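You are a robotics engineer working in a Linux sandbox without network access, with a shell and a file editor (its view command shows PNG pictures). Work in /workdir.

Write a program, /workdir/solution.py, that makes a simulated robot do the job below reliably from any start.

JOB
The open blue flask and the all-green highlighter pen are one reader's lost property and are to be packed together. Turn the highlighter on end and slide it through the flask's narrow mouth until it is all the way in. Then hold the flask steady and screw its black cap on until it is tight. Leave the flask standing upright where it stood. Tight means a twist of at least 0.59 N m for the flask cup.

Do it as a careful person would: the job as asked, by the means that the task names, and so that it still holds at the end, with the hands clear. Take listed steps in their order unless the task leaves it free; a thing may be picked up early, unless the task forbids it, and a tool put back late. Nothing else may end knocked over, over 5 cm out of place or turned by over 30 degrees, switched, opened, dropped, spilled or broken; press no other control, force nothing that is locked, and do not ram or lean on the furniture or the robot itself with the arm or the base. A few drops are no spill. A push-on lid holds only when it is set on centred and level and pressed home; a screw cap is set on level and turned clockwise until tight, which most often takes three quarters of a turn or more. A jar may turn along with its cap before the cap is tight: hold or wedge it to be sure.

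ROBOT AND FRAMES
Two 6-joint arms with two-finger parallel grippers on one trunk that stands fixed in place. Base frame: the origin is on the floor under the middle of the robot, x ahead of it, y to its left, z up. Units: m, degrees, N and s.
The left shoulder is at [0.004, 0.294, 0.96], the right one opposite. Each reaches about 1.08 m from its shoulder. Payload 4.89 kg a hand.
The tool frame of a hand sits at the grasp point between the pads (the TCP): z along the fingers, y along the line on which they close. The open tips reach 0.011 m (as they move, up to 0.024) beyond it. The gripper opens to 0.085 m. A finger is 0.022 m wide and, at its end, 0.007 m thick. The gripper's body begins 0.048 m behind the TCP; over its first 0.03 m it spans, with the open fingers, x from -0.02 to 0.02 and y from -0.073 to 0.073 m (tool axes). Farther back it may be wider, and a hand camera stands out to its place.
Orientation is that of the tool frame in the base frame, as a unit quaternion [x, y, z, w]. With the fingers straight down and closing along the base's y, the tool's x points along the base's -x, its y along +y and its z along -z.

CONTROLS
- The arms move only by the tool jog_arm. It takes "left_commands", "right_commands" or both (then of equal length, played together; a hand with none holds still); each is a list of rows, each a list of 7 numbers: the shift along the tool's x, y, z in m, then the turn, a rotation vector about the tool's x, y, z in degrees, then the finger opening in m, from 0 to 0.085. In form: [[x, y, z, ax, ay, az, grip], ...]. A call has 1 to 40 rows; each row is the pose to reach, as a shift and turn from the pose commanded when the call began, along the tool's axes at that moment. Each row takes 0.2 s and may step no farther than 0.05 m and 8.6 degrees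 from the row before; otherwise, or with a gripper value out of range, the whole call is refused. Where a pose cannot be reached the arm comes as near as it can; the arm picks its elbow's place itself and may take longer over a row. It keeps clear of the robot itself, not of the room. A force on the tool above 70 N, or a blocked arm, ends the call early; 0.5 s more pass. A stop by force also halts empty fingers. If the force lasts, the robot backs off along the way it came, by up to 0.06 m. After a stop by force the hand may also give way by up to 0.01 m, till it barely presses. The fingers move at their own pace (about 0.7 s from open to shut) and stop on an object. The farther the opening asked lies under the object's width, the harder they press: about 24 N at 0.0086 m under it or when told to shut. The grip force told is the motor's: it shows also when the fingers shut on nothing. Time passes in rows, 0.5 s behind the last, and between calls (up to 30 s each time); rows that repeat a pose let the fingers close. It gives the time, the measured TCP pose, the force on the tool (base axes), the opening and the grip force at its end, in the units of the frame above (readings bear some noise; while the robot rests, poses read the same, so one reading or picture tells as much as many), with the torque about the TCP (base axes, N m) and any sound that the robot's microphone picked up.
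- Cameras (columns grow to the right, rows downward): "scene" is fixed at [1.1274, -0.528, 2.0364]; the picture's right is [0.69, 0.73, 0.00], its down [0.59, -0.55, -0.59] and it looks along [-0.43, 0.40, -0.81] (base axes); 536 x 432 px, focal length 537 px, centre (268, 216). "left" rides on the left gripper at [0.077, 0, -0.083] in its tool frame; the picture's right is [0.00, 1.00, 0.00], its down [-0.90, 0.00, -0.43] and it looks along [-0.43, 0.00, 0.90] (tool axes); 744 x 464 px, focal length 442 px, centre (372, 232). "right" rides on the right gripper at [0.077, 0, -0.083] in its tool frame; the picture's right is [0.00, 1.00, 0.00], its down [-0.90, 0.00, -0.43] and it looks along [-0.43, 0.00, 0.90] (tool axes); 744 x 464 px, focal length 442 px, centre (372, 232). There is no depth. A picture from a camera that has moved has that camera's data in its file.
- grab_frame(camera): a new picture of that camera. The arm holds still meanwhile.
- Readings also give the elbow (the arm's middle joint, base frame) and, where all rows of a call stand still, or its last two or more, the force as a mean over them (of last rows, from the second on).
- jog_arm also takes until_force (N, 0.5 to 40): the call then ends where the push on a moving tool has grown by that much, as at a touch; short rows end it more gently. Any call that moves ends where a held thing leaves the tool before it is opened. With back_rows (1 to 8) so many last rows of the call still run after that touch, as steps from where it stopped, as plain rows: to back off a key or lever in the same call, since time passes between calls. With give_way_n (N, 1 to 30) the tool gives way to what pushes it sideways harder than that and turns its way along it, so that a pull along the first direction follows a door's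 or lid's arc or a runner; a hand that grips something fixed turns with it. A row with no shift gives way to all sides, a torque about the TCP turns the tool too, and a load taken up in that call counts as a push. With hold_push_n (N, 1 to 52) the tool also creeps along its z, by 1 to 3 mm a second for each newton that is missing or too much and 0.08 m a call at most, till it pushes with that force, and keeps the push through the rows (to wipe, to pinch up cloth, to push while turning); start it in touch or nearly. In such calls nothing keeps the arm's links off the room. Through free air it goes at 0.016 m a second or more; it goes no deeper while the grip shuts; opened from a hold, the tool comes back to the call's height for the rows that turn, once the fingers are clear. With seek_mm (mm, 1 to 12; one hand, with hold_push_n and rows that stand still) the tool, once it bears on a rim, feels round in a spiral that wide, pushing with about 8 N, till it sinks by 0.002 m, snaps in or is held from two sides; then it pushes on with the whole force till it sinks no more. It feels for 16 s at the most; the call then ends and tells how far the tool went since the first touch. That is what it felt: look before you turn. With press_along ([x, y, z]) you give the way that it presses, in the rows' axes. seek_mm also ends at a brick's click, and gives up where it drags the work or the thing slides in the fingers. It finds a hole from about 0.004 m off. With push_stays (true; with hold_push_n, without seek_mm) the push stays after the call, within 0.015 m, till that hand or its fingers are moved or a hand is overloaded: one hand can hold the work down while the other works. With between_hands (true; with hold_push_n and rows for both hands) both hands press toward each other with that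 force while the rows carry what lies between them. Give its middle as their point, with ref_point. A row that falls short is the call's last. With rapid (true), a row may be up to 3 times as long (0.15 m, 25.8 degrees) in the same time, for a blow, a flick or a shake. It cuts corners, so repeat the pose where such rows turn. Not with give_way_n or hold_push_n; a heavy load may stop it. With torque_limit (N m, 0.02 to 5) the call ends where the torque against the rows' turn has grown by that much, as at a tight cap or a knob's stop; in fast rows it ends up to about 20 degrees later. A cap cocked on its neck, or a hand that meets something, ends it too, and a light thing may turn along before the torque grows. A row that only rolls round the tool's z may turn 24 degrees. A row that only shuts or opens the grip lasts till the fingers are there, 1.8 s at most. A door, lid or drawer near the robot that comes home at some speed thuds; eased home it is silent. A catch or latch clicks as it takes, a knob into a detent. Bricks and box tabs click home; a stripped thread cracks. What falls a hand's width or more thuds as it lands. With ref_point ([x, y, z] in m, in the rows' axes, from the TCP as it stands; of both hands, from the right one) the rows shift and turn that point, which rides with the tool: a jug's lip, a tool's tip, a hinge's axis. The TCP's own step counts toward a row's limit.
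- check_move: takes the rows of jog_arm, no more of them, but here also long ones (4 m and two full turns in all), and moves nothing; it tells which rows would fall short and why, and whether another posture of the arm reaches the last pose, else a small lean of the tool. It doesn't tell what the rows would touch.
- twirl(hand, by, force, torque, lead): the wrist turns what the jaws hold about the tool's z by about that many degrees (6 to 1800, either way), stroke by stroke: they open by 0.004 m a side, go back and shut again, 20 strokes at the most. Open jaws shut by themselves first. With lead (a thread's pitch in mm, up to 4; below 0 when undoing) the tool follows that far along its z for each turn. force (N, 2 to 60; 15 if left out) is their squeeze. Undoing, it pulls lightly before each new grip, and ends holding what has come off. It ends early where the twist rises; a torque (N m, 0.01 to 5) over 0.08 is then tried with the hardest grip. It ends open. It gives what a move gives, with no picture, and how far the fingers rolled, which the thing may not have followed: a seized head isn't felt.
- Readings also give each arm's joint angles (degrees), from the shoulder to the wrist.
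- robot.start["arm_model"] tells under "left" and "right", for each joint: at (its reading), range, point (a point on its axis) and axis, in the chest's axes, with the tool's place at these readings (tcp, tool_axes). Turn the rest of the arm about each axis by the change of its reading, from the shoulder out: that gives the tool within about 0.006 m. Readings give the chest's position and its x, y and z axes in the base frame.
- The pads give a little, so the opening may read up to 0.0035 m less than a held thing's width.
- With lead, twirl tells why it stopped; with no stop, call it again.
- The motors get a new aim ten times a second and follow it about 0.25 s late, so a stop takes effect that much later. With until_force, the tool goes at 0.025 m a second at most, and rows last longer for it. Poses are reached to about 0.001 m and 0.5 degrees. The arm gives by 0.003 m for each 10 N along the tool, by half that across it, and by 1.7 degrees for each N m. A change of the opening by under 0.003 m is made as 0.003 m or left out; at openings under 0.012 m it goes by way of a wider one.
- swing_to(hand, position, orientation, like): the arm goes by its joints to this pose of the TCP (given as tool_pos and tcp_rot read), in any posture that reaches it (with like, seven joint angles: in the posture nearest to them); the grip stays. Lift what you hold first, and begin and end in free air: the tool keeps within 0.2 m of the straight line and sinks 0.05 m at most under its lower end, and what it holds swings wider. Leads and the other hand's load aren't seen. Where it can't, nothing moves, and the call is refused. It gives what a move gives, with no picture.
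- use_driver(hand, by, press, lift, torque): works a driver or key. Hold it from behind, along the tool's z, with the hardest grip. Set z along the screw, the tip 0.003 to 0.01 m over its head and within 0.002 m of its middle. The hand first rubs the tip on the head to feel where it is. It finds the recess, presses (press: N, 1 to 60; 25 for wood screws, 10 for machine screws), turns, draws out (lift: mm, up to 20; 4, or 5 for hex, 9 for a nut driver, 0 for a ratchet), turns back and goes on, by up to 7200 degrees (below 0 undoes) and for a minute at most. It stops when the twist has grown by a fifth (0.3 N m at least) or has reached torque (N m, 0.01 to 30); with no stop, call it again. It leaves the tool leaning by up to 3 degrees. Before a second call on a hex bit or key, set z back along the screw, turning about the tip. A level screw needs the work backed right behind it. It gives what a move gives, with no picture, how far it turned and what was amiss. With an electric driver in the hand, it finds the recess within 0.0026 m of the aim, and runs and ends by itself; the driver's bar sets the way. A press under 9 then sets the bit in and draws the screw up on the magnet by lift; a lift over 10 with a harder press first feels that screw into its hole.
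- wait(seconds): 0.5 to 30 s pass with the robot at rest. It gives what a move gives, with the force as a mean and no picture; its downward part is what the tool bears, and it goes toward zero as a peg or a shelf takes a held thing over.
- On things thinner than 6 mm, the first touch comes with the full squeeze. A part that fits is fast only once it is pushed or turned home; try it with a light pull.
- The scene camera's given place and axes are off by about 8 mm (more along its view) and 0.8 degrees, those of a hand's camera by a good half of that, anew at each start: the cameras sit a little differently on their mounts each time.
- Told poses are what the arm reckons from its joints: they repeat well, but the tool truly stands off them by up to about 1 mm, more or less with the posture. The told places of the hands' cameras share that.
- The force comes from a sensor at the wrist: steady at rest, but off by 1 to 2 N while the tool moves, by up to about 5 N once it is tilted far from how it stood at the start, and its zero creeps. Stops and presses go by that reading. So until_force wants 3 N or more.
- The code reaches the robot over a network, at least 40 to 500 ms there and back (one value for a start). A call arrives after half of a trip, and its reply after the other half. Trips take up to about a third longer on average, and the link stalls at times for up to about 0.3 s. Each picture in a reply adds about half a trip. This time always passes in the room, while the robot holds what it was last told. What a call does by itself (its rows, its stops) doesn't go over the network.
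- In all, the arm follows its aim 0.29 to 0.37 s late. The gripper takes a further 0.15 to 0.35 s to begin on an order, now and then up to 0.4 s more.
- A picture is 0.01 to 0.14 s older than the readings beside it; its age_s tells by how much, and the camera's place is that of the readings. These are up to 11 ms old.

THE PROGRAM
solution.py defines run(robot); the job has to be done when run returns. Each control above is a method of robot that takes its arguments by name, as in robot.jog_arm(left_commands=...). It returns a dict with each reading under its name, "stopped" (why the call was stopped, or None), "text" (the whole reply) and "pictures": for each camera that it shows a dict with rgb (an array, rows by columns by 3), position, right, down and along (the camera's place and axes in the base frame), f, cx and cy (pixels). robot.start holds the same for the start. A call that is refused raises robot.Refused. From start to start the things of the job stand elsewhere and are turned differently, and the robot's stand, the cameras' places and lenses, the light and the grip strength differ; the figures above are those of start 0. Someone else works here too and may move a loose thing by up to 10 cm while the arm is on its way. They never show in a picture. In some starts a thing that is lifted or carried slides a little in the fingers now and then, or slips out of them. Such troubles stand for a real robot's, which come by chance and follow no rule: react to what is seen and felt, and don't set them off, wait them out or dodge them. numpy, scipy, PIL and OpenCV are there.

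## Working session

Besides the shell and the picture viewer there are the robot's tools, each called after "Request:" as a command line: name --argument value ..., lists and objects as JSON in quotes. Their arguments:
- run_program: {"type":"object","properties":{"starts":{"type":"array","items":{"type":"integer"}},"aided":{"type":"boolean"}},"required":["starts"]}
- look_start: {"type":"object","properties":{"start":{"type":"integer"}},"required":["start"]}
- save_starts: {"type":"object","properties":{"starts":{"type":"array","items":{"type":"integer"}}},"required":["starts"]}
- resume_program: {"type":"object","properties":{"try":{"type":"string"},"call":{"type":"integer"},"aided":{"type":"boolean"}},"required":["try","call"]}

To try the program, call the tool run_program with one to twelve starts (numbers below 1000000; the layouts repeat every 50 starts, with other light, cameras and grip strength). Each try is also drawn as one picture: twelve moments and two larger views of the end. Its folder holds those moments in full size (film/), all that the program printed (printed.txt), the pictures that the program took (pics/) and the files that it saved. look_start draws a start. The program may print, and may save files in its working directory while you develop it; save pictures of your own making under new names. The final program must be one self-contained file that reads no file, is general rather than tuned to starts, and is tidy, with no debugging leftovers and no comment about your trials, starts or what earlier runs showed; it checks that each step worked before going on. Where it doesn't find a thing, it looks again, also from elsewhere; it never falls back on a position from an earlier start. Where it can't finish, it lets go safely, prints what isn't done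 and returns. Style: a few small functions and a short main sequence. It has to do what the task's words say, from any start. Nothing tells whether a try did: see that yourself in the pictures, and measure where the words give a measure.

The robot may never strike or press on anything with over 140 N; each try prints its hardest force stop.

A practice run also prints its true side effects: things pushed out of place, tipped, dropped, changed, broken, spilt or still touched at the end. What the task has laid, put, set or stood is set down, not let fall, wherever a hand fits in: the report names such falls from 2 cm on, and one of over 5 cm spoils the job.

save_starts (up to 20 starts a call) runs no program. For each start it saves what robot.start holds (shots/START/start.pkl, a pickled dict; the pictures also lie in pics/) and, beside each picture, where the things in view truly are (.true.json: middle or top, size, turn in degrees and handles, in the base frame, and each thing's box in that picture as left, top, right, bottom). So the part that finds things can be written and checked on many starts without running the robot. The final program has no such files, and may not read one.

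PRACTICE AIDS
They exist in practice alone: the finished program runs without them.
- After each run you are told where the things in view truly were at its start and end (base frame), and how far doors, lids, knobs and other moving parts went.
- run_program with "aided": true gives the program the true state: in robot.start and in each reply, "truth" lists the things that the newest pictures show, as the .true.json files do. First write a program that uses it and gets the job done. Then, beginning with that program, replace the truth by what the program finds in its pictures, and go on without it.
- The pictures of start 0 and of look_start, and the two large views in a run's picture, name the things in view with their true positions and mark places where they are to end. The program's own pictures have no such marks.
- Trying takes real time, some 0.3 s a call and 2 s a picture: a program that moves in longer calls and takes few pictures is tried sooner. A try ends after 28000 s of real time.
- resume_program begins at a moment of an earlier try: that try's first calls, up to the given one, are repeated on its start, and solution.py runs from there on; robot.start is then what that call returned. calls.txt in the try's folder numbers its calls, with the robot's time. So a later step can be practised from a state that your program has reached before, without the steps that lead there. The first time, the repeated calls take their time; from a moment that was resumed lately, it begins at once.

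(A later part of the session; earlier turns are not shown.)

```bash
cd /workdir && cat parts/b_arm.py
```

```text
# ---------------------------------------------------------------- moving

OPEN = 0.085
TRAVEL = 1.10
UPPER_ARM, FOREARM, SIDE_STEP, WRIST, HAND = 0.425, 0.392, 0.1333, 0.0997, 0.242
JOINT_RANGE = np.array([[-170, -95, 2, -66, 5, -175], [170, 112, 164, 273, 170, 175]])
CAMERA = np.array([0.077, 0.0, -0.083])

# Bodies are covered with balls (x, y, z, radius); those of the hand are given in the tool's axes.
HAND_BALLS = np.array([(0, 0, -0.085, 0.04), (0, 0, -0.13, 0.04), (0, 0, -0.18, 0.042), (0, 0, -HAND, 0.058),
                       (*CAMERA, 0.032), (-0.04, 0, -0.09, 0.022)])
TRUNK_BALLS = np.array([(0, 0, z, 0.06) for z in np.arange(0.85, 1.7, 0.08)]
                       + [(0.06, y, z, 0.08) for y in (-0.42, 0.42) for z in (0.86, 0.96)])
NO_BALLS = np.zeros((0, 4))


def finger_balls(opening):
    tip = (0, opening / 2 + 0.0045, 0.012 - 0.14 * opening, 0.013)
    knuckle = (0, 0.03 + 0.235 * opening, -0.05, 0.026)
    return np.array([tip, knuckle, tip, knuckle]) * [[1, side, 1, 1] for side in (1, 1, -1, -1)]


def finger_drop(pitch):
    """How far the lowest corner of the shut fingers lies below the grasp point."""
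    return 0.024 * np.cos(np.radians(pitch)) + 0.011 * abs(np.sin(np.radians(pitch)))


def path_through(poses, step=0.03, turn=7.0):
    """Short steps along straight lines through these poses, with a halt at each."""
    path = []
    for start, goal in zip(poses, poses[1:]):
        change = goal - start
        count = int(max(np.linalg.norm(change[:3]) / step, np.linalg.norm(change[3:]) / turn)) + 1
        path += [*np.linspace(start, goal, count + 1)[1:], goal]


def viewpoint(target, yaw, pitch, distance, slant, aside=0):
    """The pose from which the hand's camera sees a target: so far away, so many degrees down and right of its axis."""
    sight = Rotation.from_euler("YX", [-slant, -aside], degrees=True).apply(UP)
    return np.r_[target[:3] - tool_axes(yaw, pitch) @ (CAMERA + distance * sight), yaw, pitch]


def fan(yaw, step, limit=180):
    """Yaws to both sides of one, the nearest first."""
    return [yaw + turn for turn in sorted(range(-(limit // step) * step, limit + 1, step), key=abs)]


def shifted(pose, shift):
    return np.r_[pose[:3] + shift, pose[3:]]


def drawn_back(pose, distance):
    return shifted(pose, -distance * tool_axes(*pose[3:])[:, 2])


def raised(pose, height):
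    return np.r_[pose[:2], max(pose[2], height), pose[3:]]


def gap_between(balls, others):
    balls = balls.reshape(-1, 1, 4)
    return np.min(np.linalg.norm(balls[..., :3] - others[:, :3], axis=2) - balls[..., 3] - others[:, 3], initial=1.0)


class Arm:
    """One arm with its gripper and its camera."""

    def __init__(self, robot, side):
        self.robot, self.side = robot, side
        self.mirror = 1 if side == "right" else -1
        self.base = np.array([0.06, -0.42 * self.mirror, 0.96])
        self.grip, self.mount = OPEN, np.zeros(6)
        self.load, self.taken_at = NO_BALLS, None
        self.take(robot.start)

    def take(self, reply):
        self.reply = reply
        self.axes = Rotation.from_quat(self.read("tcp_rot")).as_matrix()
        joints = self.read("joint angles")
        rough_yaw = self.mirror * (joints[0] - joints[6])
        yaw = rough_yaw + (bearing(self.axes[:, 1]) - 90 - rough_yaw + 180) % 360 - 180
        self.pose = np.r_[self.read("tool_pos"), yaw, np.degrees(np.arctan2(-self.axes[2, 0], -self.axes[2, 2]))]

    def read(self, name):
        return np.array(self.reply[f"{self.side}_{name}"])

    def look(self):
        return View(self.robot.grab_frame(camera=self.side)["pictures"][self.side]).remounted(self.mount)

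    def outward(self, place):
        """The yaw that points from the arm's base to a place."""
        return bearing(place[:3] - self.base)

    def load_centre(self, pose):
        """Where the middle of what the hand carries is when the hand has this pose."""
        return pose[:3] + tool_axes(*pose[3:]) @ self.load[:, :3].mean(0)

    def commands(self, path):
        turns = Rotation.from_matrix(self.axes.T @ tool_axes(path[:, 3], path[:, 4])).as_rotvec(degrees=True)
        for before, turn in zip(turns, turns[1:]):
            if np.linalg.norm(turn - before) > 180:
                turn *= 1 - 360 / np.linalg.norm(turn)
        rows = np.c_[(path[:, :3] - self.pose[:3]) @ self.axes, turns, np.full(len(path), self.grip)]
        return {f"{self.side}_commands": rows.tolist()}

    def move(self, *goals, step=0.03, **options):
        """Moves through the goals; tells whether the last was reached with no stop."""
        path = np.vstack([path_through([self.pose, *goals], step), goals[-1]])
        for part in np.array_split(path, len(path) // 25 + 1):
            self.take(self.robot.jog_arm(**self.commands(part), **options))
            if self.reply["stopped"]:
                return False
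        return bool(np.all(np.abs(self.pose - goals[-1]) < [0.004, 0.004, 0.004, 2, 2]))

    def reach(self, *goals, **options):
        require(self.move(*goals, **options), f"the {self.side} hand was stopped short")

    def roll(self, angle, rows=3, **options):
        """Turns the hand about its fingers' line, clockwise as seen from the wrist."""
        command = [[0, 0, 0, 0, 0, angle * min(1, row / 2), self.grip] for row in range(1, rows + 1)]
        self.take(self.robot.jog_arm(**{f"{self.side}_commands": command}, **options))

        """Drives the fingers; gives the opening at which they come to rest."""
        self.grip = opening
        self.roll(0, rows=6)
        return self.read("width")

    def check_holds(self, shape):
        require(shape.widths[0] < self.read("width") < shape.widths[1], f"the {shape.name} is not in the fingers")

    def ease_off(self):
        """Takes the downward push off what the hand holds, then opens the fingers."""
        self.move(shifted(self.pose, 0.0003 * max(self.read("wrist_force")[2], 0) * UP))
        self.set_grip(OPEN)

    def posture(self, path):
        """The joint angles at each pose of a path and the balls that cover the arm there."""
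        axes = tool_axes(path[:, 3], path[:, 4])
        x, y, z = axes.transpose(2, 0, 1)
        wrist = path[:, :3] - HAND * z - self.base
        with np.errstate(invalid="ignore"):
            pan = np.arctan2(wrist[:, 1], wrist[:, 0]) - self.mirror * np.arcsin(SIDE_STEP / np.hypot(*wrist.T[:2]))
            out = np.stack([np.cos(pan), np.sin(pan), 0 * pan], 1)
            side = np.cross(UP, out)
            link = np.cross(z, side) / np.linalg.norm(np.cross(z, side), axis=1, keepdims=True)
            knuckle = wrist - WRIST * link
            far, high = np.sum(knuckle * out, 1), knuckle[:, 2]
            bend = np.arccos((far ** 2 + high ** 2 - UPPER_ARM ** 2 - FOREARM ** 2) / (2 * UPPER_ARM * FOREARM))
        lean = np.arctan2(far, high) - np.arctan2(FOREARM * np.sin(bend), UPPER_ARM + FOREARM * np.cos(bend))
        joints = [self.mirror * pan, lean, bend, lean + bend + np.arctan2(link[:, 2], np.sum(link * out, 1)),
                  np.arccos(self.mirror * np.sum(z * side, 1)),
                  self.mirror * np.arctan2(np.sum(y * link, 1), -np.sum(x * link, 1))]
        elbow = UPPER_ARM * (np.sin(lean)[:, None] * out + np.cos(lean)[:, None] * UP)
        aside = self.mirror * SIDE_STEP * side
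        links = np.vstack([np.linspace(aside, elbow + aside, 6), np.linspace(elbow, knuckle - aside, 6), [knuckle]])
        hand = np.vstack([HAND_BALLS, finger_balls(max(self.grip, self.read("width"))), self.load])
        centres = np.vstack([links + self.base, path[:, :3] + np.einsum("nij,kj->kni", axes, hand[:, :3])])
        radii = np.r_[np.full(len(links), 0.06), hand[:, 3]]
        return np.degrees(joints).T, np.dstack([centres, np.outer(radii, np.ones(len(path)))])

    def balls(self, *poses):
        return self.posture(np.array(poses or [self.pose]))[1].reshape(-1, 4)

    def clearance(self, path, obstacles):
        """The least gap along a path; a degree left at a joint counts as 2 mm."""
        joints, balls = self.posture(path)
        if np.isnan(joints).any() or np.abs(np.diff(joints, axis=0)).max(initial=0) > 40:
            return -1.0
        slack = 0.002 * min((joints - JOINT_RANGE[0]).min(), (JOINT_RANGE[1] - joints).min())
        table = np.min((balls[..., 2] - balls[..., 3])[:len(balls) - len(self.load)]) - TABLE + 0.02
        return min(slack, table, gap_between(balls[10:], TRUNK_BALLS), gap_between(balls, obstacles))

    def routes(self, goal):
        """Ways to a pose: straight if it is near, else over the top of everything; by way of the arm's hub; lower down."""
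        height = 0 if apart(self.pose, goal) < 0.03 else max(TRAVEL, min(self.pose[2], goal[2]))
        hub = np.r_[0.48, -0.3 * self.mirror, 1.2, 15 * self.mirror, 0]
        return [[raised(self.pose, height), raised(goal, height), goal],
                [raised(self.pose, TRAVEL), hub, raised(goal, TRAVEL), goal],
                [raised(self.pose, 0.87), hub, raised(goal, 0.87), goal]]

    def allowed(self, path):
        rows = path[np.linspace(0, len(path) - 1, min(len(path), 40)).astype(int)]
        return f"{self.side} hand would fall short" not in self.robot.check_move(**self.commands(rows))

    def go(self, options, obstacles, work_obstacles, shun):
        """Picks the first roomy one of several moves, each a list of poses, goes to its beginning and returns it.

        Obstacles rule a move out; balls to shun only count against it.
        """
        plans = []
        for order, poses in enumerate(options):
            work = path_through([poses[0], *poses])
            room = min(0.03, self.clearance(work, work_obstacles))
            if room <= 0:
                continue
            cost = 0.012 * order / len(options) - 2 * min(0, gap_between(self.balls(*poses), shun))
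            for rank, route in enumerate(self.routes(poses[0])):
                way = path_through([self.pose, *route])
                gap = min(room, self.clearance(way[2:], obstacles) + 0.01)
                if gap > 0:
                    plans.append((cost + 0.012 * rank - gap, route, poses, np.vstack([way, work])))
        for _, route, poses, path in sorted(plans, key=lambda plan: plan[0])[:25]:
            if self.allowed(path):
                self.reach(*route)
                return poses
        raise Trouble(f"the {self.side} hand finds no clear way")
```

```bash
cd /workdir && cat parts/c_job.py
```

```text
# ---------------------------------------------------------------- the job

PEN_OPENING = 0.04
CAP_GRIP, FLASK_GRIP = 0.034, 0.13
UPRIGHT_REACH = 0.78
SNUG, TIGHT = 0.18, 0.66
ATTEMPTS = 6
SWEEP = [(0.35, 0.0), (0.7, 0.0), (0.7, -0.35), (0.35, -0.35), (0.45, -0.6), (0.5, 0.25)]


def raising_turn(cap, yaw, pitch):
    """The quarter turn of a hand's pitch that raises a fallen cap's top, or 0 if the table is in the way of it."""
    turn = 90 * np.sign(-pitch if cap[4] == 180 else np.cos(np.radians(yaw - cap[3])))
    return turn if abs(pitch + turn) < 68 else 0


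class Job:
    """Both arms, and what is known of the things on the table."""

    def __init__(self, robot):
        self.robot = robot
        self.left, self.right = Arm(robot, "left"), Arm(robot, "right")
        views = [View(picture) for picture in robot.start["pictures"].values()]
        self.places = {shape.name: found[0] for shape in (FLASK, CAP, PEN) if (found := spot(views, shape))}
        self.clutter, self.flask_shape, self.last_over_mouth = NO_BALLS, FLASK, None

    # -------- getting about

    def obstacles(self, arm, but=None):
        standing = [FLASK] if len(self.right.load) or self.flask_shape is CAPPED_FLASK else [FLASK, CAP]
        return np.vstack([(self.left if arm is self.right else self.right).balls()]
                         + [balls_over(shape, self.places[shape.name]) for shape in standing
                            if shape.name != but and shape.name in self.places])

    def go(self, arm, options, touching=None, shun=NO_BALLS):
        return arm.go(options, self.obstacles(arm), self.obstacles(arm, but=touching), shun)

    def park(self, arm):
        """Takes a hand aside, and farther out if the flask stands on its side."""
        near, far = np.r_[0.42, -0.5 * arm.mirror, 1.18, 0, 0], np.r_[0.3, -0.78 * arm.mirror, 1.18, -50 * arm.mirror, 0]
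        crowded = "flask" in self.places and apart(near, self.places["flask"]) < 0.3
        self.go(arm, [[far], [near]] if crowded else [[near], [far]])

    # -------- looking

    def flask_hides(self, target, pose):
        sight = np.linspace(pose[:3] + tool_axes(*pose[3:]) @ CAMERA, target, 12)
        return "flask" in self.places and gap_between(np.c_[sight, np.linspace(0, 0.05, 12)],
                                                      balls_over(FLASK, self.places["flask"])) < 0

    def look_down_on(self, arm, target):
        poses = [viewpoint(target, yaw, pitch, 0.47, 20) for pitch in (0, 20, -20) for yaw in fan(arm.outward(target), 45)]
        self.go(arm, [[pose] for pose in poses if not self.flask_hides(target, pose)] or [[pose] for pose in poses])
        return arm.look()

    def leads(self, shape, arm):
        """Yields places where a thing may be: where it last was, where the room's camera shows it, then a sweep."""
        if shape.name in self.places:
            yield self.places[shape.name]
        self.park(arm)
        yield from spot([View(self.robot.grab_frame(camera="scene")["pictures"]["scene"])], shape)[:2]
        for x, y in SWEEP:
            yield from spot([self.look_down_on(arm, np.array([x, y * arm.mirror, TABLE]))], shape)[:1]

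    def search(self, shape, arm):
        """Measures a thing from above and notes what lies round it; gives its place, or None."""
        for lead in self.leads(shape, arm):
            for _ in range(3):
                view = self.look_down_on(arm, at_height(lead, shape.balls[:, 2].mean()))
                place = measure(view, shape)
                if place is None:
                    break
                if apart(place, lead) < 0.05:
                    self.places[shape.name], self.clutter = place, clutter_round(view, shape, place)
                    return place
                lead = place
        return None

    def find(self, shape, arm):
        place = self.search(shape, arm)
        require(place is not None, f"the {shape.name} is not to be seen")
        return place

    def see_again(self, shape, arm):
        """Measures a thing from where the hand stands; gives its new place."""
        place = measure(arm.look(), shape)
        require(place is not None, f"the {shape.name} is no longer where it was")
        self.places[shape.name] = place
        return place

    def check_unmoved(self, shape, arm):
        share, place = refine(arm.look(), shape, self.places[shape.name])
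        note("unmoved", shape.name, share, place - self.places[shape.name])
        least = 0.04 if shape is CAP else 0.25
        require(share > least and apart(place, self.places[shape.name]) < 0.015, f"the {shape.name} has been moved")

    def calibrate(self):
        """Learns how the right camera sits on its mount, from views of the flask's mouth from three sides."""
        arm, flask, views = self.right, self.places["flask"], []
        mouth = at_height(flask, FLASK_HEIGHT)
        for turn, slant, aside in ((120, 14, 25), (0, 7, 0), (-120, 14, -25)):
            self.go(arm, [[viewpoint(mouth, arm.outward(flask) + turn * part, pitch,
                                     0.21 + abs(pitch) / 400, slant + max(pitch, 0) / 2.5, aside)]
                          for part in (1, 0.7, 0.4, 0) for pitch in (0, 15, -15, 30, -30, 45)])
            views.append(arm.look())
        ways = leeway(0.1 * LEVEL, mount=np.diag([0.004] * 3 + [0.008] * 3))
        pose, change, share = fit(views, FLASK, flask, ways, (30, 20, 10, 5, 3))
        note("calibrate", pose[:3], change, share)
        require(share > 0.4, "the views of the flask do not agree")
        self.places["flask"], arm.mount = np.r_[pose[:3], 0, 0], arm.mount + change

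    def watch_flask(self, aside=0):
        """Stands the right hand clear of the left hand's way to the flask, with its camera on the flask."""
        flask = self.places["flask"]
        left_way = [(*at_height(flask, 0.37) - back * heading(self.left.outward(flask)), 0.1) for back in (0, 0.12, 0.24)]
        self.go(self.right, [[viewpoint(at_height(flask, 0.16), yaw, pitch, 0.45, 14, aside)]
                             for pitch in (30, 45) for yaw in fan(90, 15, 90)], shun=np.array(left_way))

    def cap_is_on(self, height):
        """Whether the flask is seen to stand with its cap level and down at this height."""
        self.watch_flask()
        view = self.right.look()
        share, flask = refine(view, CAPPED_FLASK, self.places["flask"])
        cap, _, cap_share = fit([view], CAP, at_height(flask, height), leeway(0.01 * UP, 0.05 * LEVEL))
        note("cap_is_on", share, flask, cap[2] - TABLE, np.degrees(cap[3:]), cap_share)
        return min(share, cap_share) > 0.3 and cap[2] < TABLE + height + 0.003 and np.linalg.norm(cap[3:]) < 0.05

    # -------- taking hold and letting go

    def approach(self, arm, shape, watcher, options, shun=NO_BALLS):
        """Takes a hand to the beginning of a move at a thing, and looks that the thing is still there."""
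        for _ in range(4):
            before = self.places[shape.name]
            poses = self.go(arm, options(before), shape.name, shun)
            place = self.see_again(shape, watcher)
            require(place[4] == before[4], f"the {shape.name} does not lie as it did")
            if apart(place, before) < 0.012 and abs(np.sin(np.radians(place[3] - before[3]))) < 0.14:
                return [shifted(pose, place[:3] - before[:3]) for pose in poses]
        raise Trouble(f"the {shape.name} does not stay put")

    def grasp(self, arm, shape, watcher, options, shun):
        """Feels its way round a thing, looks that it is still there and shuts the fingers on it."""
        arm.set_grip(PEN_OPENING if shape is PEN else OPEN)
        poses = self.approach(arm, shape, watcher, options, shun)
        if not arm.move(*poses, until_force=4):
            require(np.linalg.norm(arm.pose[:3] - poses[-1][:3]) < 0.02, f"something is in the way to the {shape.name}")
            arm.move(drawn_back(arm.pose, 0.002))
        self.check_unmoved(shape, watcher)
        arm.set_grip(0.0)
        note("grasp", shape.name, arm.read("width"))
        arm.check_holds(shape)
        arm.taken_at = arm.pose

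    def pick_up(self, arm, shape, options):
        self.grasp(arm, shape, arm, options, self.clutter)
        balls = balls_over(shape, self.places[shape.name])
        arm.load = np.c_[(balls[:, :3] - arm.pose[:3]) @ arm.axes, balls[:, 3]]
        arm.reach(shifted(arm.pose, 0.06 * UP), step=0.015)
        arm.check_holds(shape)

    def release(self, arm):
        """Opens the fingers where they are and takes the hand clear; at full stretch it has to lean back first."""
        arm.load, arm.taken_at = NO_BALLS, None
        arm.set_grip(PEN_OPENING if arm.read("width") < 0.045 else OPEN)
        if abs(arm.pose[4]) < 3 and apart(arm.pose, arm.base) > UPRIGHT_REACH:
            arm.move(*(np.r_[arm.pose[:3], arm.outward(arm.pose), pitch] for pitch in (0, 15)))
        arm.move(drawn_back(arm.pose, 0.07), step=0.015)
        self.park(arm)
        arm.set_grip(OPEN)

    def put_back(self, arm):
        """Sets down what a hand still carries where it was taken up, and takes the hand clear."""
        if len(arm.load):
            arm.move(shifted(arm.pose, 0.07 * UP), step=0.015)
            if arm.set_grip(0.0) > 0.008:
                self.go(arm, [[shifted(arm.taken_at, 0.08 * UP)]])
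                arm.move(arm.taken_at, until_force=3)
        self.release(arm)

    # -------- the flask

    def get_bearings(self):
        self.park(self.left)
        self.find(FLASK, self.right)
        self.calibrate()

    def flask_grips(self, flask):
        grips = [np.r_[at_height(flask, FLASK_GRIP) - 0.005 * heading(yaw), yaw, pitch]
                 for pitch in (70, 60) for yaw in fan(self.left.outward(flask), 15, 105)]
        return [[drawn_back(grip, 0.09), grip] for grip in grips]

    def hold_flask(self):
        self.watch_flask(aside=-24)
        flask = self.see_again(self.flask_shape, self.right)
        screwing = [np.r_[at_height(flask, CAP_SLID_ON + CAP_GRIP), yaw, 0] for yaw in fan(0, 45)]
        right_way = np.nan_to_num(self.right.balls(*screwing)) + [0, 0, 0, 0.02]
        self.grasp(self.left, self.flask_shape, self.right, self.flask_grips, right_way)

    # -------- the highlighter

    def pen_grips(self, pen):
        """The leaning fingers take the pen at its middle or, short of room, nearer the end that is to be on top."""
        options = []
        for pitch, offset in ((-20, 0), (-20, 0.025), (-40, 0), (-40, 0.025)):
            for yaw in sorted(fan(pen[3], 180, 360), key=lambda yaw: abs(yaw - self.left.outward(pen))):
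                pinch = np.r_[at_height(pen, PEN_RADIUS) + offset * heading(yaw), yaw, pitch]
                grip = drawn_back(pinch, (finger_drop(pitch) + 0.0015 - PEN_RADIUS) / np.cos(np.radians(pitch)))
                options.append([viewpoint(pen, yaw, pitch, 0.23, 22), drawn_back(grip, 0.03), grip])
        return options

    def pen_slides(self, flask):
        """The hand, raised by a quarter turn, holds the pen on end over the mouth and lowers it till it meets the rim."""
        arm, options = self.left, []
        pitch = arm.taken_at[4] + 90
        for yaw in fan(arm.outward(flask), 15, 105):
            over = flask[:3] - arm.load_centre(np.r_[0, 0, 0, yaw, pitch])
            options.append([np.r_[at_height(over, FLASK_HEIGHT + height), yaw, pitch]
                            for height in (0.125, finger_drop(pitch) + 0.004)])
        return options

    def pen_stray(self):
        """How far the hanging pen's lower part is seen to be off from where it should hang."""
        middle, yaw = self.left.load_centre(self.left.pose), self.left.pose[3]
        ways = leeway([0.01 * heading(yaw), 0.01 * UP, 0.002 * heading(yaw + 90)], 0.2 * heading(yaw + 90))
        pen, _, share = fit([self.right.look()], PEN, middle, ways, (40, 20, 10, 5, 3))
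        note("hang", 1000 * (pen[:3] - middle), np.degrees(pen[3:]), share)
        require(share > 0.4 and np.linalg.norm(pen[3:]) < 0.35, "the highlighter hangs askew in the fingers")
        return (placed(-0.035 * UP, pen) - middle) * [1, 1, 0]

    def slide_pen_in(self):
        arm = self.left
        self.watch_flask()
        poses = self.approach(arm, FLASK, self.right, self.pen_slides)
        self.last_over_mouth = PEN
        arm.check_holds(PEN)
        stray = self.pen_stray()
        arm.reach(shifted(poses[0], -stray))
        arm.reach(shifted(poses[1], -stray), until_force=4)
        self.check_unmoved(FLASK, self.right)
        arm.set_grip(PEN_OPENING)
        require(arm.reply.get("heard"), "the highlighter was not heard to land in the flask")
        self.release(arm)
        require(all(apart(place, self.places["flask"]) > 0.2 for place in spot([self.right.look()], PEN)),
                "the highlighter seems to lie beside the flask")

    def pack_pen(self):
        """A pen that left the fingers over the mouth and is nowhere on the table is in the flask."""
        self.park(self.right)
        if self.search(PEN, self.left) is None:
            require(self.last_over_mouth is PEN, "the highlighter is not to be seen")
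            self.park(self.left)
        else:
            self.last_over_mouth = None
            self.pick_up(self.left, PEN, self.pen_grips)
            self.slide_pen_in()

    # -------- the cap

    def cap_leans(self):
        """A far flask can be reached from above only by a leaning hand."""
        return (0, -10, 10, -20, 20) if apart(self.places["flask"], self.right.base) < UPRIGHT_REACH else (15, -15, 25, -25)

    def cap_grips(self, cap):
        return [[viewpoint(at_height(cap, 0.03), yaw, pitch, 0.21, 22),
                 *(np.r_[at_height(cap, height), yaw, pitch] for height in (0.09, CAP_GRIP))]
                for pitch in self.cap_leans() for yaw in fan(self.right.outward(cap), 20)]

    def fallen_cap_grips(self, cap, may_shift):
        """Grips for a quarter turn come first; others serve only to shift the cap to a better place."""
        slants = [(yaw, pitch) for pitch in (-50, 40, -65, 25, 15, -15)
                  for yaw in fan(cap[3], 30 if cap[4] == 180 else 180, 360)]
        turning = [slant for slant in slants if raising_turn(cap, *slant)]
        shifting = [slant for slant in slants if may_shift and not raising_turn(cap, *slant)]
        grips = [np.r_[at_height(cap, 0.032), slant] for slant in turning + shifting]
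        return [[viewpoint(grip, *grip[3:], 0.21, 12), grip] for grip in grips]

    def turn_cap(self, may_shift):
        """Takes the fallen cap and sets it down again so that it can be taken anew; tells whether it was turned."""
        arm = self.right
        spots = sorted(bare_spots(arm.look(), self.places["cap"]),
                       key=lambda spot: abs(apart(spot, arm.base) - 0.55) - min(apart(spot, self.places["flask"]), 0.3))
        self.pick_up(arm, CAP, lambda cap: self.fallen_cap_grips(cap, may_shift))
        cap, (yaw, pitch) = self.places["cap"], arm.pose[3:]
        turn = raising_turn(cap, yaw, pitch)
        next_pitch = -turn / 2 if turn else -45 * np.sign(np.cos(np.radians(yaw - cap[3])))
        downs = [np.r_[at_height(spot, 0.026), way, pitch + turn] for spot in spots[:8] for way in fan(yaw, 30, 360)]
        options = [[arm.pose, np.r_[at_height(down, 0.1), down[3], 0], raised(down, TABLE + 0.06), down,
                    drawn_back(down, 0.07), np.r_[down[:4], next_pitch]] for down in downs]
        _, upright, above, down, *_ = self.go(arm, options, "cap", self.clutter)
        arm.reach(upright, above)
        arm.move(down, until_force=3)
        cap[:2] = down[:2]
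        self.release(arm)
        return turn != 0

    def stand_cap_up(self):
        """Finds the cap and, if it has fallen over, stands it on its rim by quarter turns; gives its place."""
        turned = True
        for _ in range(5):
            cap = self.find(CAP, self.right)
            if cap[4] == 0:
                return cap
            turned = self.turn_cap(may_shift=turned)
        raise Trouble("the cap does not stand")

    def over_flask(self, pitches, first):
        """Takes the right hand to the first pose of a way down on the flask, with its camera turned from the left hand."""
        flask = self.places["flask"]
        yaws = sorted(fan(self.right.outward(flask), 20), key=lambda yaw: abs(yaw - self.left.pose[3] - 30))
        return self.go(self.right, [[first(yaw, pitch), *(np.r_[at_height(flask, height), yaw, pitch] for height in (0.3, 0.236))]
                                    for pitch in pitches for yaw in yaws], touching="flask")

    def set_cap_on(self):
        """Sees the mouth from close by, lines the cap up with it and feels the cap down over the neck."""
        arm, mouth = self.right, at_height(self.places["flask"], FLASK_HEIGHT)
        self.last_over_mouth = CAP
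        self.over_flask([arm.taken_at[4]], lambda yaw, pitch: viewpoint(mouth, yaw, pitch, 0.18, 7))
        arm.check_holds(CAP)
        share, flask = refine(arm.look(), FLASK, self.places["flask"])
        note("stage", flask[:3], share)
        require(share > 0.3, "the flask's mouth is not to be seen")
        self.places["flask"] = flask
        rim = arm.load_centre(arm.pose) - 0.03 * UP
        above, low = (shifted(arm.pose, at_height(flask, height) - rim) for height in (FLASK_HEIGHT + 0.03, CAP_SLID_ON - 0.008))
        arm.reach(above)
        arm.reach(above)
        arm.move(low, until_force=4)
        note("down", arm.pose[:3] - low[:3])
        if arm.pose[2] > low[2] + 0.035:
            arm.check_holds(CAP)
            arm.move(arm.pose, hold_push_n=10, seek_mm=6, press_along=(-UP @ arm.axes).tolist())
            note("seek", arm.pose[:3] - low[:3])
            arm.move(np.r_[arm.pose[:2], low[2], arm.pose[3:]], until_force=4)
            note("down", arm.pose[:3] - low[:3])
        arm.check_holds(CAP)
        require(arm.pose[2] < low[2] + 0.035, "the cap did not slide over the neck")
        arm.load, self.flask_shape = NO_BALLS, CAPPED_FLASK
        arm.ease_off()

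    def cap_flask(self):
        """The flask is held before the cap is taken up, unless the cap stands in the left hand's way."""
        if self.flask_shape is CAPPED_FLASK:
            return
        out_of_the_way = self.stand_cap_up()[1] < self.places["flask"][1] - 0.13
        if out_of_the_way:
            self.hold_flask()
        self.pick_up(self.right, CAP, self.cap_grips)
        if not out_of_the_way:
            self.hold_flask()
        self.set_cap_on()

    def regrip_cap(self):
        """Winds the open hand back as far as it goes and takes the cap again; gives the torque felt with no load."""
        arm, grip = self.right, at_height(self.places["flask"], CAP_SLID_ON + CAP_GRIP - 0.002)
        arm.reach(np.r_[grip, arm.pose[3], 0])
        arm.reach(np.r_[grip, arm.pose[3] + arm.read("joint angles")[6] + 160, 0])
        arm.reach(np.r_[grip, arm.pose[3], 0])
        idle = arm.read("ft_torque")[2]
        arm.set_grip(0.0)
        arm.check_holds(CAP)
        return idle

    def screw_stroke(self):
        """Turns the cap, finely once it is snug, till the wrist runs out or the cap is tight; tells whether it is."""
        arm, idle = self.right, self.regrip_cap()
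        twists = np.zeros(2)
        while np.sum(twists > TIGHT) < 3:
            angle, push, wrist_limit = (3, 30, 165) if twists[-2:].max() > SNUG else (12, 8, 110)
            if arm.read("joint angles")[6] > wrist_limit:
                break
            arm.roll(angle, hold_push_n=push)
            note("turn", arm.pose, arm.read("ft_torque"), arm.read("wrist_force"), [t.get('yaw') for t in arm.reply.get('truth', []) if 'flask' in t['name']])
            require(not arm.reply["stopped"], "the right hand was stopped while turning")
            twists = np.r_[twists, arm.read("ft_torque")[2] - idle]
        arm.ease_off()
        return np.sum(twists > TIGHT) >= 3

    def screw_cap(self):
        if self.left.taken_at is None:
            self.hold_flask()
            over = at_height(self.places["flask"], 0.31)
            self.right.reach(*self.over_flask(self.cap_leans(), lambda yaw, pitch: np.r_[over, yaw, pitch]), until_force=4)
        require(any(self.screw_stroke() for _ in range(5)), "the cap does not get tight")
        self.release(self.right)
        self.release(self.left)
        require(self.cap_is_on(CAP_SCREWED_ON), "the cap is not seen to sit right")
        self.park(self.right)

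    # -------- setbacks

    def take_stock(self):
        """Finds the flask anew. A cap that slipped over the mouth may have dropped into place."""
        if self.last_over_mouth is CAP and self.cap_is_on(CAP_SLID_ON):
            self.flask_shape = CAPPED_FLASK
        self.find(self.flask_shape, self.right)

    def attempt(self, step):
        """Runs a step and tells whether it worked; if it did not, both hands let go safely."""
        if succeeds(self.robot, step):
            return True
        for arm in (self.right, self.left):
            succeeds(self.robot, self.put_back, arm)
        succeeds(self.robot, self.take_stock)
        return False


def succeeds(robot, action, *arguments):
    try:
        action(*arguments)
    except (Trouble, robot.Refused) as trouble:
        print("Trouble:", trouble)
        return False
    return True


def run(robot):
    job = Job(robot)
    steps = [("finding the flask", job.get_bearings),
             ("putting the highlighter in the flask", job.pack_pen),
             ("setting the cap on", job.cap_flask),
             ("screwing the cap tight", job.screw_cap)]
    for number, (_, step) in enumerate(steps):
        if not any(job.attempt(step) for _ in range(ATTEMPTS)):
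            print("Not done:", "; ".join(name for name, _ in steps[number:]))
            return
    print("Done: the highlighter is in the flask and the cap is tight.")
```

```bash
cd /workdir && ls && ls shots | head -60 | tr '\n' ' ' && cat tslip.py && cat rep.py && cat tplan.py && cat parts/z_dev.py
```

```text
__pycache__
caps.pkl
dev.py
kin.py
m.png
m1.png
m2.png
m_hand.png
m_scene0.png
m_scene10.png
m_scene20.png
mk.sh
old
parts
pics
plan.py
rep.py
runs
sheet.py
shots
show.py
solution.py
start0
t2.py
t3.py
tcap.py
tchk.py
tdbg.py
tin.py
tin2.py
tinv.py
tinv2.py
tpen.py
tpen2.py
tplan.py
tside.py
tslip.py
tstage.py
vis0.py
vis1.py
0 1 10 11 12 13 14 15 16 17 18 19 2 20 21 22 23 24 25 26 27 28 29 3 30 31 32 33 34 35 36 37 38 39 4 40 41 42 43 44 45 46 47 48 49 5 6 7 8 9 import glob,re,sys
for d in sorted(glob.glob('runs/0[1-9]*_start*')):
    if int(d[5:8])<int(sys.argv[1]): continue
    try: L=open(d+'/notes.txt').read().split('\n')
    except: continue
    out=[];t0=None;ev=False
    for l in L:
        m=re.match(r'\[(\d+)\|(\d+)\]',l)
        if not m: continue
        t=int(m[2])
        if re.search(r'\] grasp (highlighter|cap)',l): t0=t; out.append('|'+l.split()[2][:3])
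        elif t0 and 'left the tool' in l: out.append(f'SLIP@{t-t0}'); t0=None; ev=True
        elif t0 and 'not in the fingers' in l: out.append(f'LOST@{t-t0}'); t0=None; ev=True
        elif t0 and (' down [' in l or 'HEARD' in l or 'put_back' in l): out.append(f'ok@{t-t0}'); t0=None
    if ev: print(d[5:],*out)
import sys,glob,re,numpy as np
a=int(sys.argv[1]); b=int(sys.argv[2]) if len(sys.argv)>2 else 9999
for d in sorted(glob.glob('runs/*_start*')):
    n=int(d[5:].split('_')[0])
    if not a<=n<=b: continue
    print('==',d)
    try: L=open(d+'/notes.txt').read().split('\n')
    except: continue
    tq=[];held={};turns=0;fy=[]
    for l in L:
        if ' turn ' in l:
            g=re.findall(r'\[([^\]]*)\]',l); tq.append(float(g[2].split()[2])); z=float(g[1].split()[2]); turns+=1; fy.append(g[4]); z0=z if turns==1 else z0
        elif 'T held' in l:
            k=l.split('held ')[1][:5]
            if k in held and not turns: print('  ',l[:130])
            held[k]=1
        elif re.search(r'MOVED|TROUBLE|seek|check_move|stage|down \[|NOTE',l) and not ('MOVED highlighter' in l and '0.819' in l) and not (turns and 'flask cup' in l): print('  ',re.sub(' +',' ',l)[:190])
        if 'grasp' in l: held={k:v for k,v in held.items()}
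    if tq: print('   turns',turns,'z',z0,z,'T',tq[-9:],'yaw',fy[0],'->',fy[-1])
# kinematic dry run of the whole Job over all layouts, with perfect sight
import sys,pickle,time,kin,traceback,numpy as np
from multiprocessing import Pool
def note(*a): pass
exec(''.join(open(f'parts/{p}.py').read() for p in ('a_sight','b_arm','c_job')))
np.set_printoptions(precision=2,suppress=True,linewidth=220)
caps=pickle.load(open('caps.pkl','rb'))
class Fake:
    Refused=KeyboardInterrupt
    def __init__(s,d): s.start=dict(d,pictures={})
Arm.allowed=lambda s,p: True
W={}
def mv(s,*g,**k):
    path=path_through([s.pose,*g]); c=s.clearance(path,W['arms'][s.side=='left'].balls())
    if c<0: W['out']+=f' !move{c*1000:.0f}@{traceback.extract_stack()[-2].name}/{traceback.extract_stack()[-3].name}'; W['bad']=1
    s.last=len(g); s.pose=np.array(g[-1],float); s.axes=tool_axes(*s.pose[3:])
    j=s.posture(s.pose[None])[0][0]; s.reply[f'{s.side}_joint angles']=np.r_[j[:2],0,j[2:]]; return True
Arm.move=mv
Arm.set_grip=lambda s,o: (setattr(s,'grip',o),s.reply.__setitem__(f'{s.side}_width',max(o,0.017 if s.side=='left' and s.pose[4]<0 else 0.074 if o==0 else 0)),1)[-1]
Arm.check_holds=lambda s,sh: None
class V: pass
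spot=lambda *a: []
def bare_spots(v,place):
    sp=[place[:3]] + [place[:3] + far * heading(yaw) for far in (0.08, 0.16, 0.24, 0.31) for yaw in range(0, 360, 20)]
    return [q for q in sp if W['edge']+0.07<q[0]<W['edge']+0.3 and abs(q[0]-place[0])<0.17 and apart(q,W['flask'])>0.13] or sp[:1]
Job.cap_is_on=lambda s,h: (s.watch_flask(),True)[1]
Arm.look=lambda s: V()
measure=lambda v,sh: W[sh.name].copy()
refine=lambda v,sh,p: (1,p)
clutter_round=lambda *a: NO_BALLS
fit=lambda views,sh,pos,*a: (np.r_[pos[:3],0,0,0],np.zeros(6),1)
Job.screw_stroke=lambda s: (s.regrip_cap(),s.right.move(s.right.pose-[0,0,0,300,0]),True)[-1]
_go=Arm.go
def go(A,options,obs,w,cl):
    tag=[f.name for f in traceback.extract_stack() if f.name not in('go','approach','grasp','pick_up','over_flask','find')][-1]
    try: p=_go(A,options,obs,w,cl)
    except Trouble: W['out']+=f' {tag}(FAIL)'; W['bad']=1; raise
    room=A.clearance(path_through([p[0],*p]),w)
    if room<0.012 and 'G' in who: W['bad']=1
    if tag not in('park','look_down_on','calibrate','watch_flask') or room<0.015: W['out']+=f' {tag[:8]}({p[0][3]-A.outward(p[0]):.0f},{p[0][4]:.0f}'+(f',gap{room*1000:.0f}' if room<0.025 else '')+(',hub' if A.last==4 else '')+')'
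    return p
Arm.go=go
mag=float(sys.argv[2]); who=sys.argv[3] if len(sys.argv)>3 else 'PC'
def one(s):
    rng=np.random.default_rng(int(sys.argv[1])*100+s)
    d,th=kin.layout(s); F=np.r_[th['vacuum flask']['centre'][:2],TABLE,0,0]; P=np.r_[th['highlighter']['centre'][:2],TABLE,th['highlighter']['yaw'],90]; C=np.r_[caps[s][:3],0,0]
    edge=max(min(C[0]-0.14,F[0]-0.045),0.16)
    W['edge']=edge
    for n,X in (('F',F),('P',P),('C',C)):
        for _ in range(100 if mag and n in who else 0):
            Y=X[:3]+mag*heading(rng.uniform(0,360))
            if Y[0]>min(edge+0.05,X[0]) and all(apart(Y,Z)>0.1 for Z in (F,P,C) if Z is not X): X[:3]=Y; break
    if mag: P[3]=rng.uniform(-180,180)
    if 'S' in who: C[3:]=rng.uniform(0,360),90
    if 'U' in who: C[4]=180
    W.update(flask=F,highlighter=P,cap=C,g=0,bad=0,out=f'{s:2d} F{F[:2]}')
    d['heard']='thud'; job=Job(Fake(d)); job.places={k:W[k].copy() for k in('flask','cap','highlighter')}
    W['arms']=[job.left,job.right]; rel=job.release
    def release(arm):
        if arm is job.right and len(arm.load) and W['cap'][4]:
            c=W['cap']; y0,p0=arm.taken_at[3:]; turn=arm.pose[4]-p0; c[:2]=arm.pose[:2]
            if abs(turn)<5: c[3]+=arm.pose[3]-y0
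            else: c[3:]=(arm.pose[3]+(0 if turn>0 else 180),90) if c[4]==180 else (0,0)
        rel(arm)
    job.release=release
    try:
        for st in (job.get_bearings,job.pack_pen,job.cap_flask,job.screw_cap): st()
    except Trouble as t: W['out']+=f' {t} P{P[[0,1,3]]} C{C[[0,1,3,4]]}'
    return W['bad'],W['out']
with Pool(4) as p:
    for bad,out in p.map(one,[int(a) for a in sys.argv[4:]] or range(50)):
        if bad or 'A' in who: print(out[:17],out[17:][-170:])


import pickle, sys, traceback
np.set_printoptions(precision=4, suppress=True, linewidth=200)
LOG = []
NOTES = open('notes.txt', 'w')
CLOCK = [0, 0]
def note(*a):
    print(f"[{CLOCK[1]}|{CLOCK[0]:.0f}]", *[np.round(x, 4) if isinstance(x, (float, np.floating, np.ndarray)) else x for x in a], file=NOTES, flush=True)
class Spy:
    def __init__(s, robot):
        s.robot, s.start, s.Refused, s.seen, s.rel = robot, robot.start, robot.Refused, {}, {}
        s.last = robot.start
        s.watch(robot.start)
    def watch(s, r):
        if 'time_s' in r: CLOCK[0] = r['time_s']
        if r.get('stopped'): note('STOP', r['stopped'][:75])
        if r.get('heard'): note('HEARD', r['heard'])
        for t in r.get('truth') or []:
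            n = t['name']
            if n not in ('highlighter', 'vacuum flask', 'flask cup', 'marker pen'): continue
            c = np.array(t['centre']); side = 'left' if n == 'highlighter' else 'right'
            st = np.r_[c, t.get('tilt') or 0]
            if f'{side}_tool_pos' in r and n in ('highlighter', 'flask cup'):
                R = Rotation.from_quat(r[f'{side}_tcp_rot']).as_matrix(); rel = R.T @ (c - r[f'{side}_tool_pos'])
                if np.linalg.norm(rel) < 0.07 and 0.008 < r[f'{side}_width'] < (0.022 if side == 'left' else 0.079):
                    if n not in s.rel or np.abs(rel - s.rel[n]).max() > 0.0016:
                        note('  T held', n, rel * 1000, 'tilt', t.get('tilt'), 'pitch', round(np.degrees(np.arctan2(-R[2, 0], -R[2, 2])), 1), 'z', c[2]); s.rel[n] = rel
                    s.seen[n] = st
                    continue
                s.rel.pop(n, None)
            if n not in s.seen or np.abs(st - s.seen[n])[:3].max() > 0.0015 or abs(st[3] - s.seen[n][3]) > 1.5:
                note('  T', 'MOVED' if n in s.seen else 'at', n, c, 'yaw', t.get('yaw'), 'tilt', t.get('tilt'), *(['from', s.seen[n][:3], 'L', r.get('left_tool_pos'), 'R', r.get('right_tool_pos')] if n in s.seen else [])); s.seen[n] = st
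    def __getattr__(s, name):
        def call(**kw):
            CLOCK[1] += 1
            r = getattr(s.robot, name)(**kw)
            if name == 'check_move':
                bad = [k for k in r if 'fall short' in k]
                if bad: note('check_move no:', str(r[bad[0]])[:170])
                return r
            s.watch(r)
            if name == 'grab_frame':
                fr = [f.name for f in traceback.extract_stack()[:-1] if f.name not in ('look', 'run', 'inner', '<module>') and f.name[0]!='_'][-3:]
                LOG.append(dict(tag=f'{CLOCK[1]} ' + '/'.join(fr), cam=kw['camera'], pic=r['pictures'][kw['camera']], truth=r.get('truth'),
                                reply={k: v for k, v in s.last.items() if k not in ('pictures', 'arm_model')}, mount=JOB[0].right.mount.copy() if JOB else None))
            else: s.last = r
            return r
        return call
JOB = []
_init = Job.__init__
def _spy_init(self, robot):
    _init(self, robot); JOB[:] = [self]
Job.__init__ = _spy_init
_go = Arm.go
def _spy_go(self, *a, **k):
    p = _go(self, *a, **k); note('go', self.side, traceback.extract_stack()[-3].name, np.round(p[0], 3)); return p
Arm.go = _spy_go
inner = run
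_T = Trouble.__init__
def _spy_T(self, *a):
    _T(self, *a); note('TROUBLE', *a)
Trouble.__init__ = _spy_T
def run(robot):
    try:
        inner(Spy(robot))
    finally:
        pickle.dump(LOG, open('log.pkl', 'wb'))
```

```bash
cd /workdir && python -c "
from PIL import Image
ims=[Image.open(f'shots/{s}/pics/000_scene.png') for s in (26,27,28,29,30,31,32,33,35)]
W,H=ims[0].size
m=Image.new('RGB',(3*W,3*H))
for i,im in enumerate(ims): m.paste(im,((i%3)*W,(i//3)*H))
m.save('m.png')
"
```

```text
(no output)
```

View /workdir/m.png

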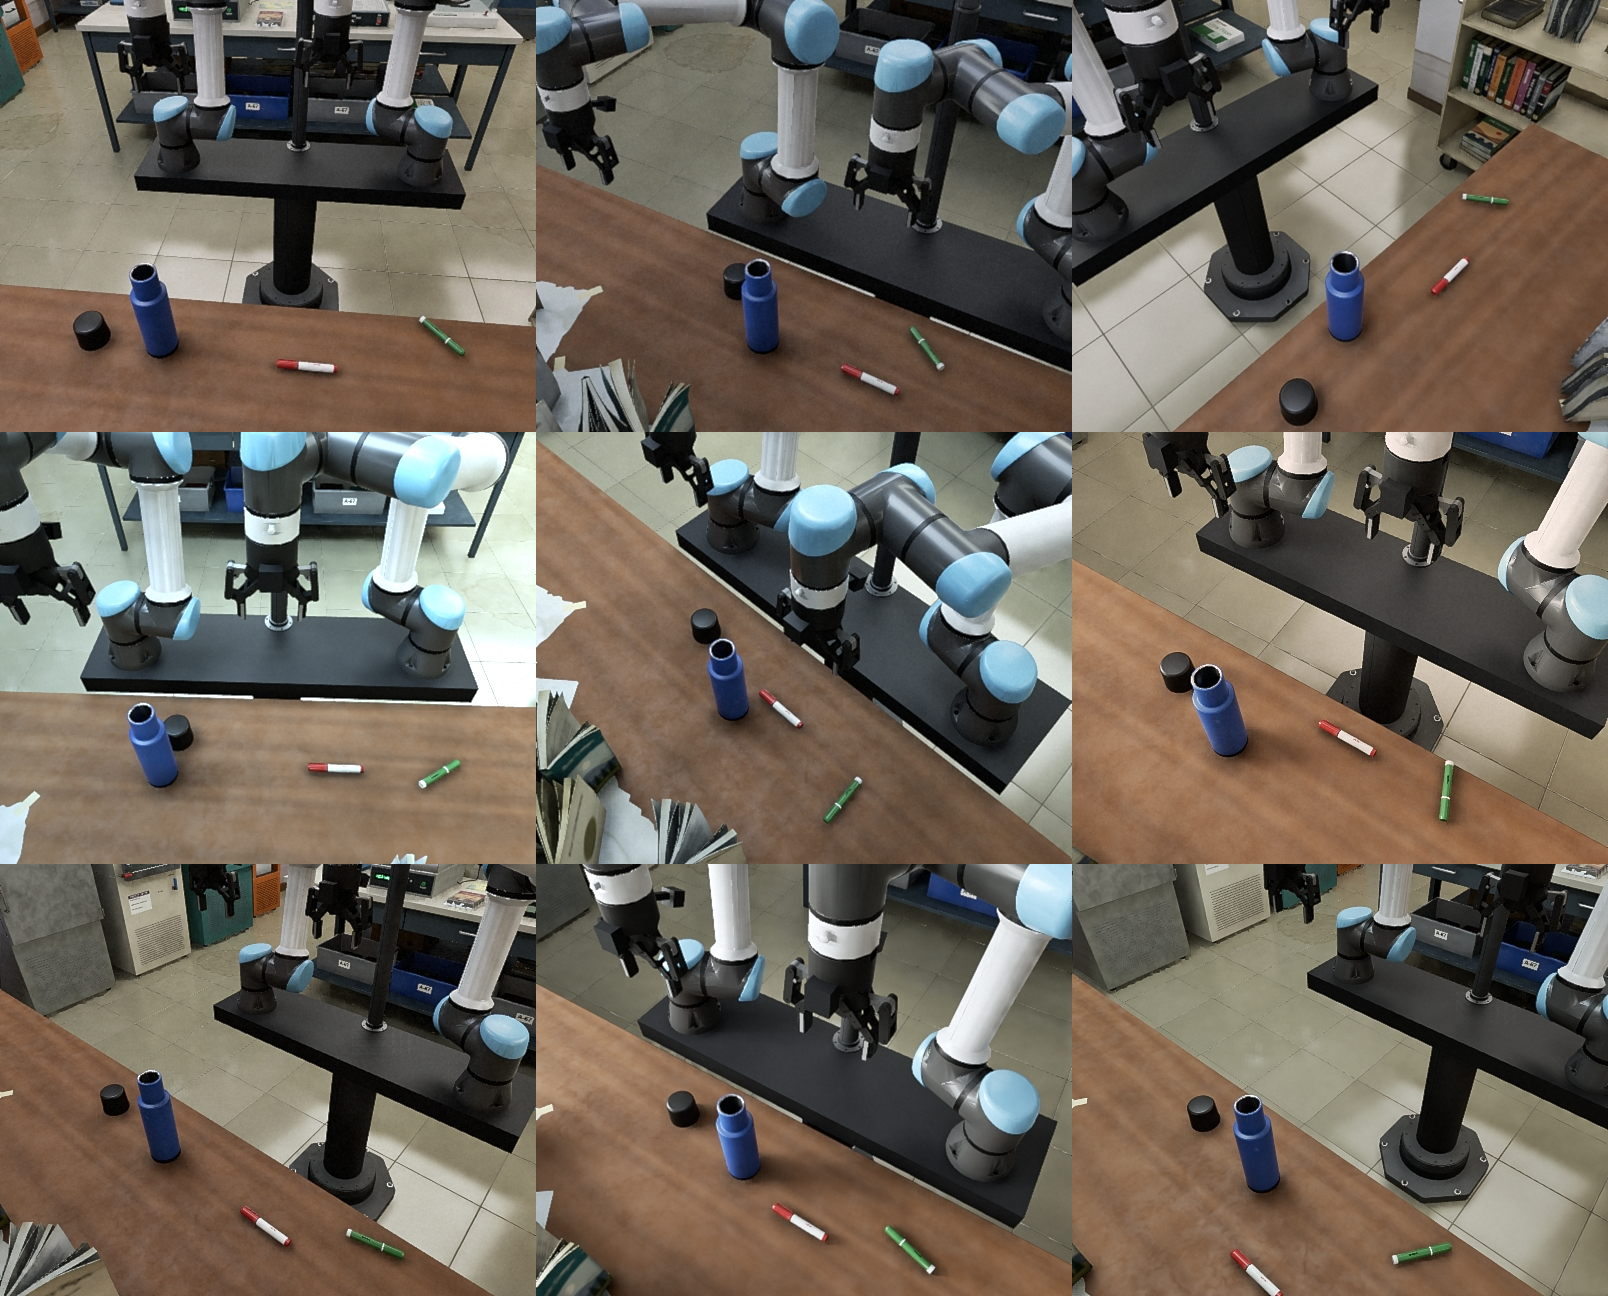

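```bash
cd /workdir && python tslip.py 0; ls runs | tr '\n' ' '; grep -n "grasp cap" -A14 runs/025_start35/notes.txt | cut -c1-220 | head -50
```

```text
016_start1 |hig SLIP@2 |hig ok@23 |cap ok@37
016_start11 |hig ok@25 |cap SLIP@2
016_start12 |hig SLIP@11 |hig SLIP@8
017_start12 |hig ok@25 |cap SLIP@2 |cap ok@14 |cap ok@14
017_start13 |hig SLIP@12 |hig ok@24 |cap SLIP@5
017_start45 |hig SLIP@7 |hig SLIP@2 |hig ok@25
018_start13 |hig SLIP@12 |hig ok@24 |cap SLIP@5 |cap ok@15
021_start13 |cap SLIP@15 |cap SLIP@10
025_start19 |hig SLIP@1 |hig ok@30 |cap ok@17
025_start25 |hig ok@25 |cap SLIP@4 |cap ok@15
025_start35 |hig ok@25 |cap SLIP@4
004_start3 005_start3 006_start3 007_start3 008_start3 009_start0 009_start1 009_start10 009_start11 009_start2 009_start3 009_start4 009_start5 009_start6 009_start7 009_start8 009_start9 010_start0 011_start0 012_start0 013_start0 014_start3 015_start3 016_start0 016_start1 016_start10 016_start11 016_start12 016_start2 016_start4 016_start5 016_start6 016_start7 016_start8 016_start9 017_start11 017_start12 017_start13 017_start14 017_start15 017_start17 017_start20 017_start22 017_start24 017_start35 017_start37 017_start45 018_start13 019_start13 020_start13 021_start13 022_start13 023_start13 024_start13 025_start12 025_start16 025_start17 025_start18 025_start19 025_start21 025_start23 025_start25 025_start35 025_start37 025_start38 025_start45 026_start35 42:[68|138] grasp cap 0.0729
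43-[71|142] STOP stopped in row 10 (right hand): the held thing left the tool; the commanded
44-[71|142] HEARD thud
45-[71|142]   T MOVED flask cup [ 0.891 -0.439  0.789] yaw 153.0 tilt 94 from [ 0.82  -0.301  0.843] L [0.842, -0.0511, 0.8806] R [0.8194, -0.3007, 1.0983]
46-[71|142] TROUBLE the right hand was stopped short
47-[77|157] go right park [ 0.42 -0.5   1.18  0.    0.  ]
48-[83|172] go left park [0.42 0.5  1.18 0.   0.  ]
49-[86|180] go right watch_flask [ 0.794 -0.25   1.2   75.    30.   ]
50-[87|180] cap_is_on 0.4583 [ 0.8458 -0.0536  0.75    0.      0.    ] 0.1945 [ 0.3487 -0.3761  0.    ] 0.175
51-[89|184] go right look_down_on [ 0.665 -0.138  1.182 25.034 20.   ]
52-[90|184] measure flask [ 0.8456 -0.0529  0.75    0.      0.    ] 0.7688
53-[92|188] go right look_down_on [ 0.736 -0.314  1.139  8.928  0.   ]
54-[95|193] go right park [ 0.42 -0.5   1.18  0.    0.  ]
55-[98|199] go right look_down_on [ 0.302 -0.069  1.109 55.376  0.   ]
56-[101|203] go right look_down_on [ 0.63  -0.046  1.109 33.275  0.   ]
```

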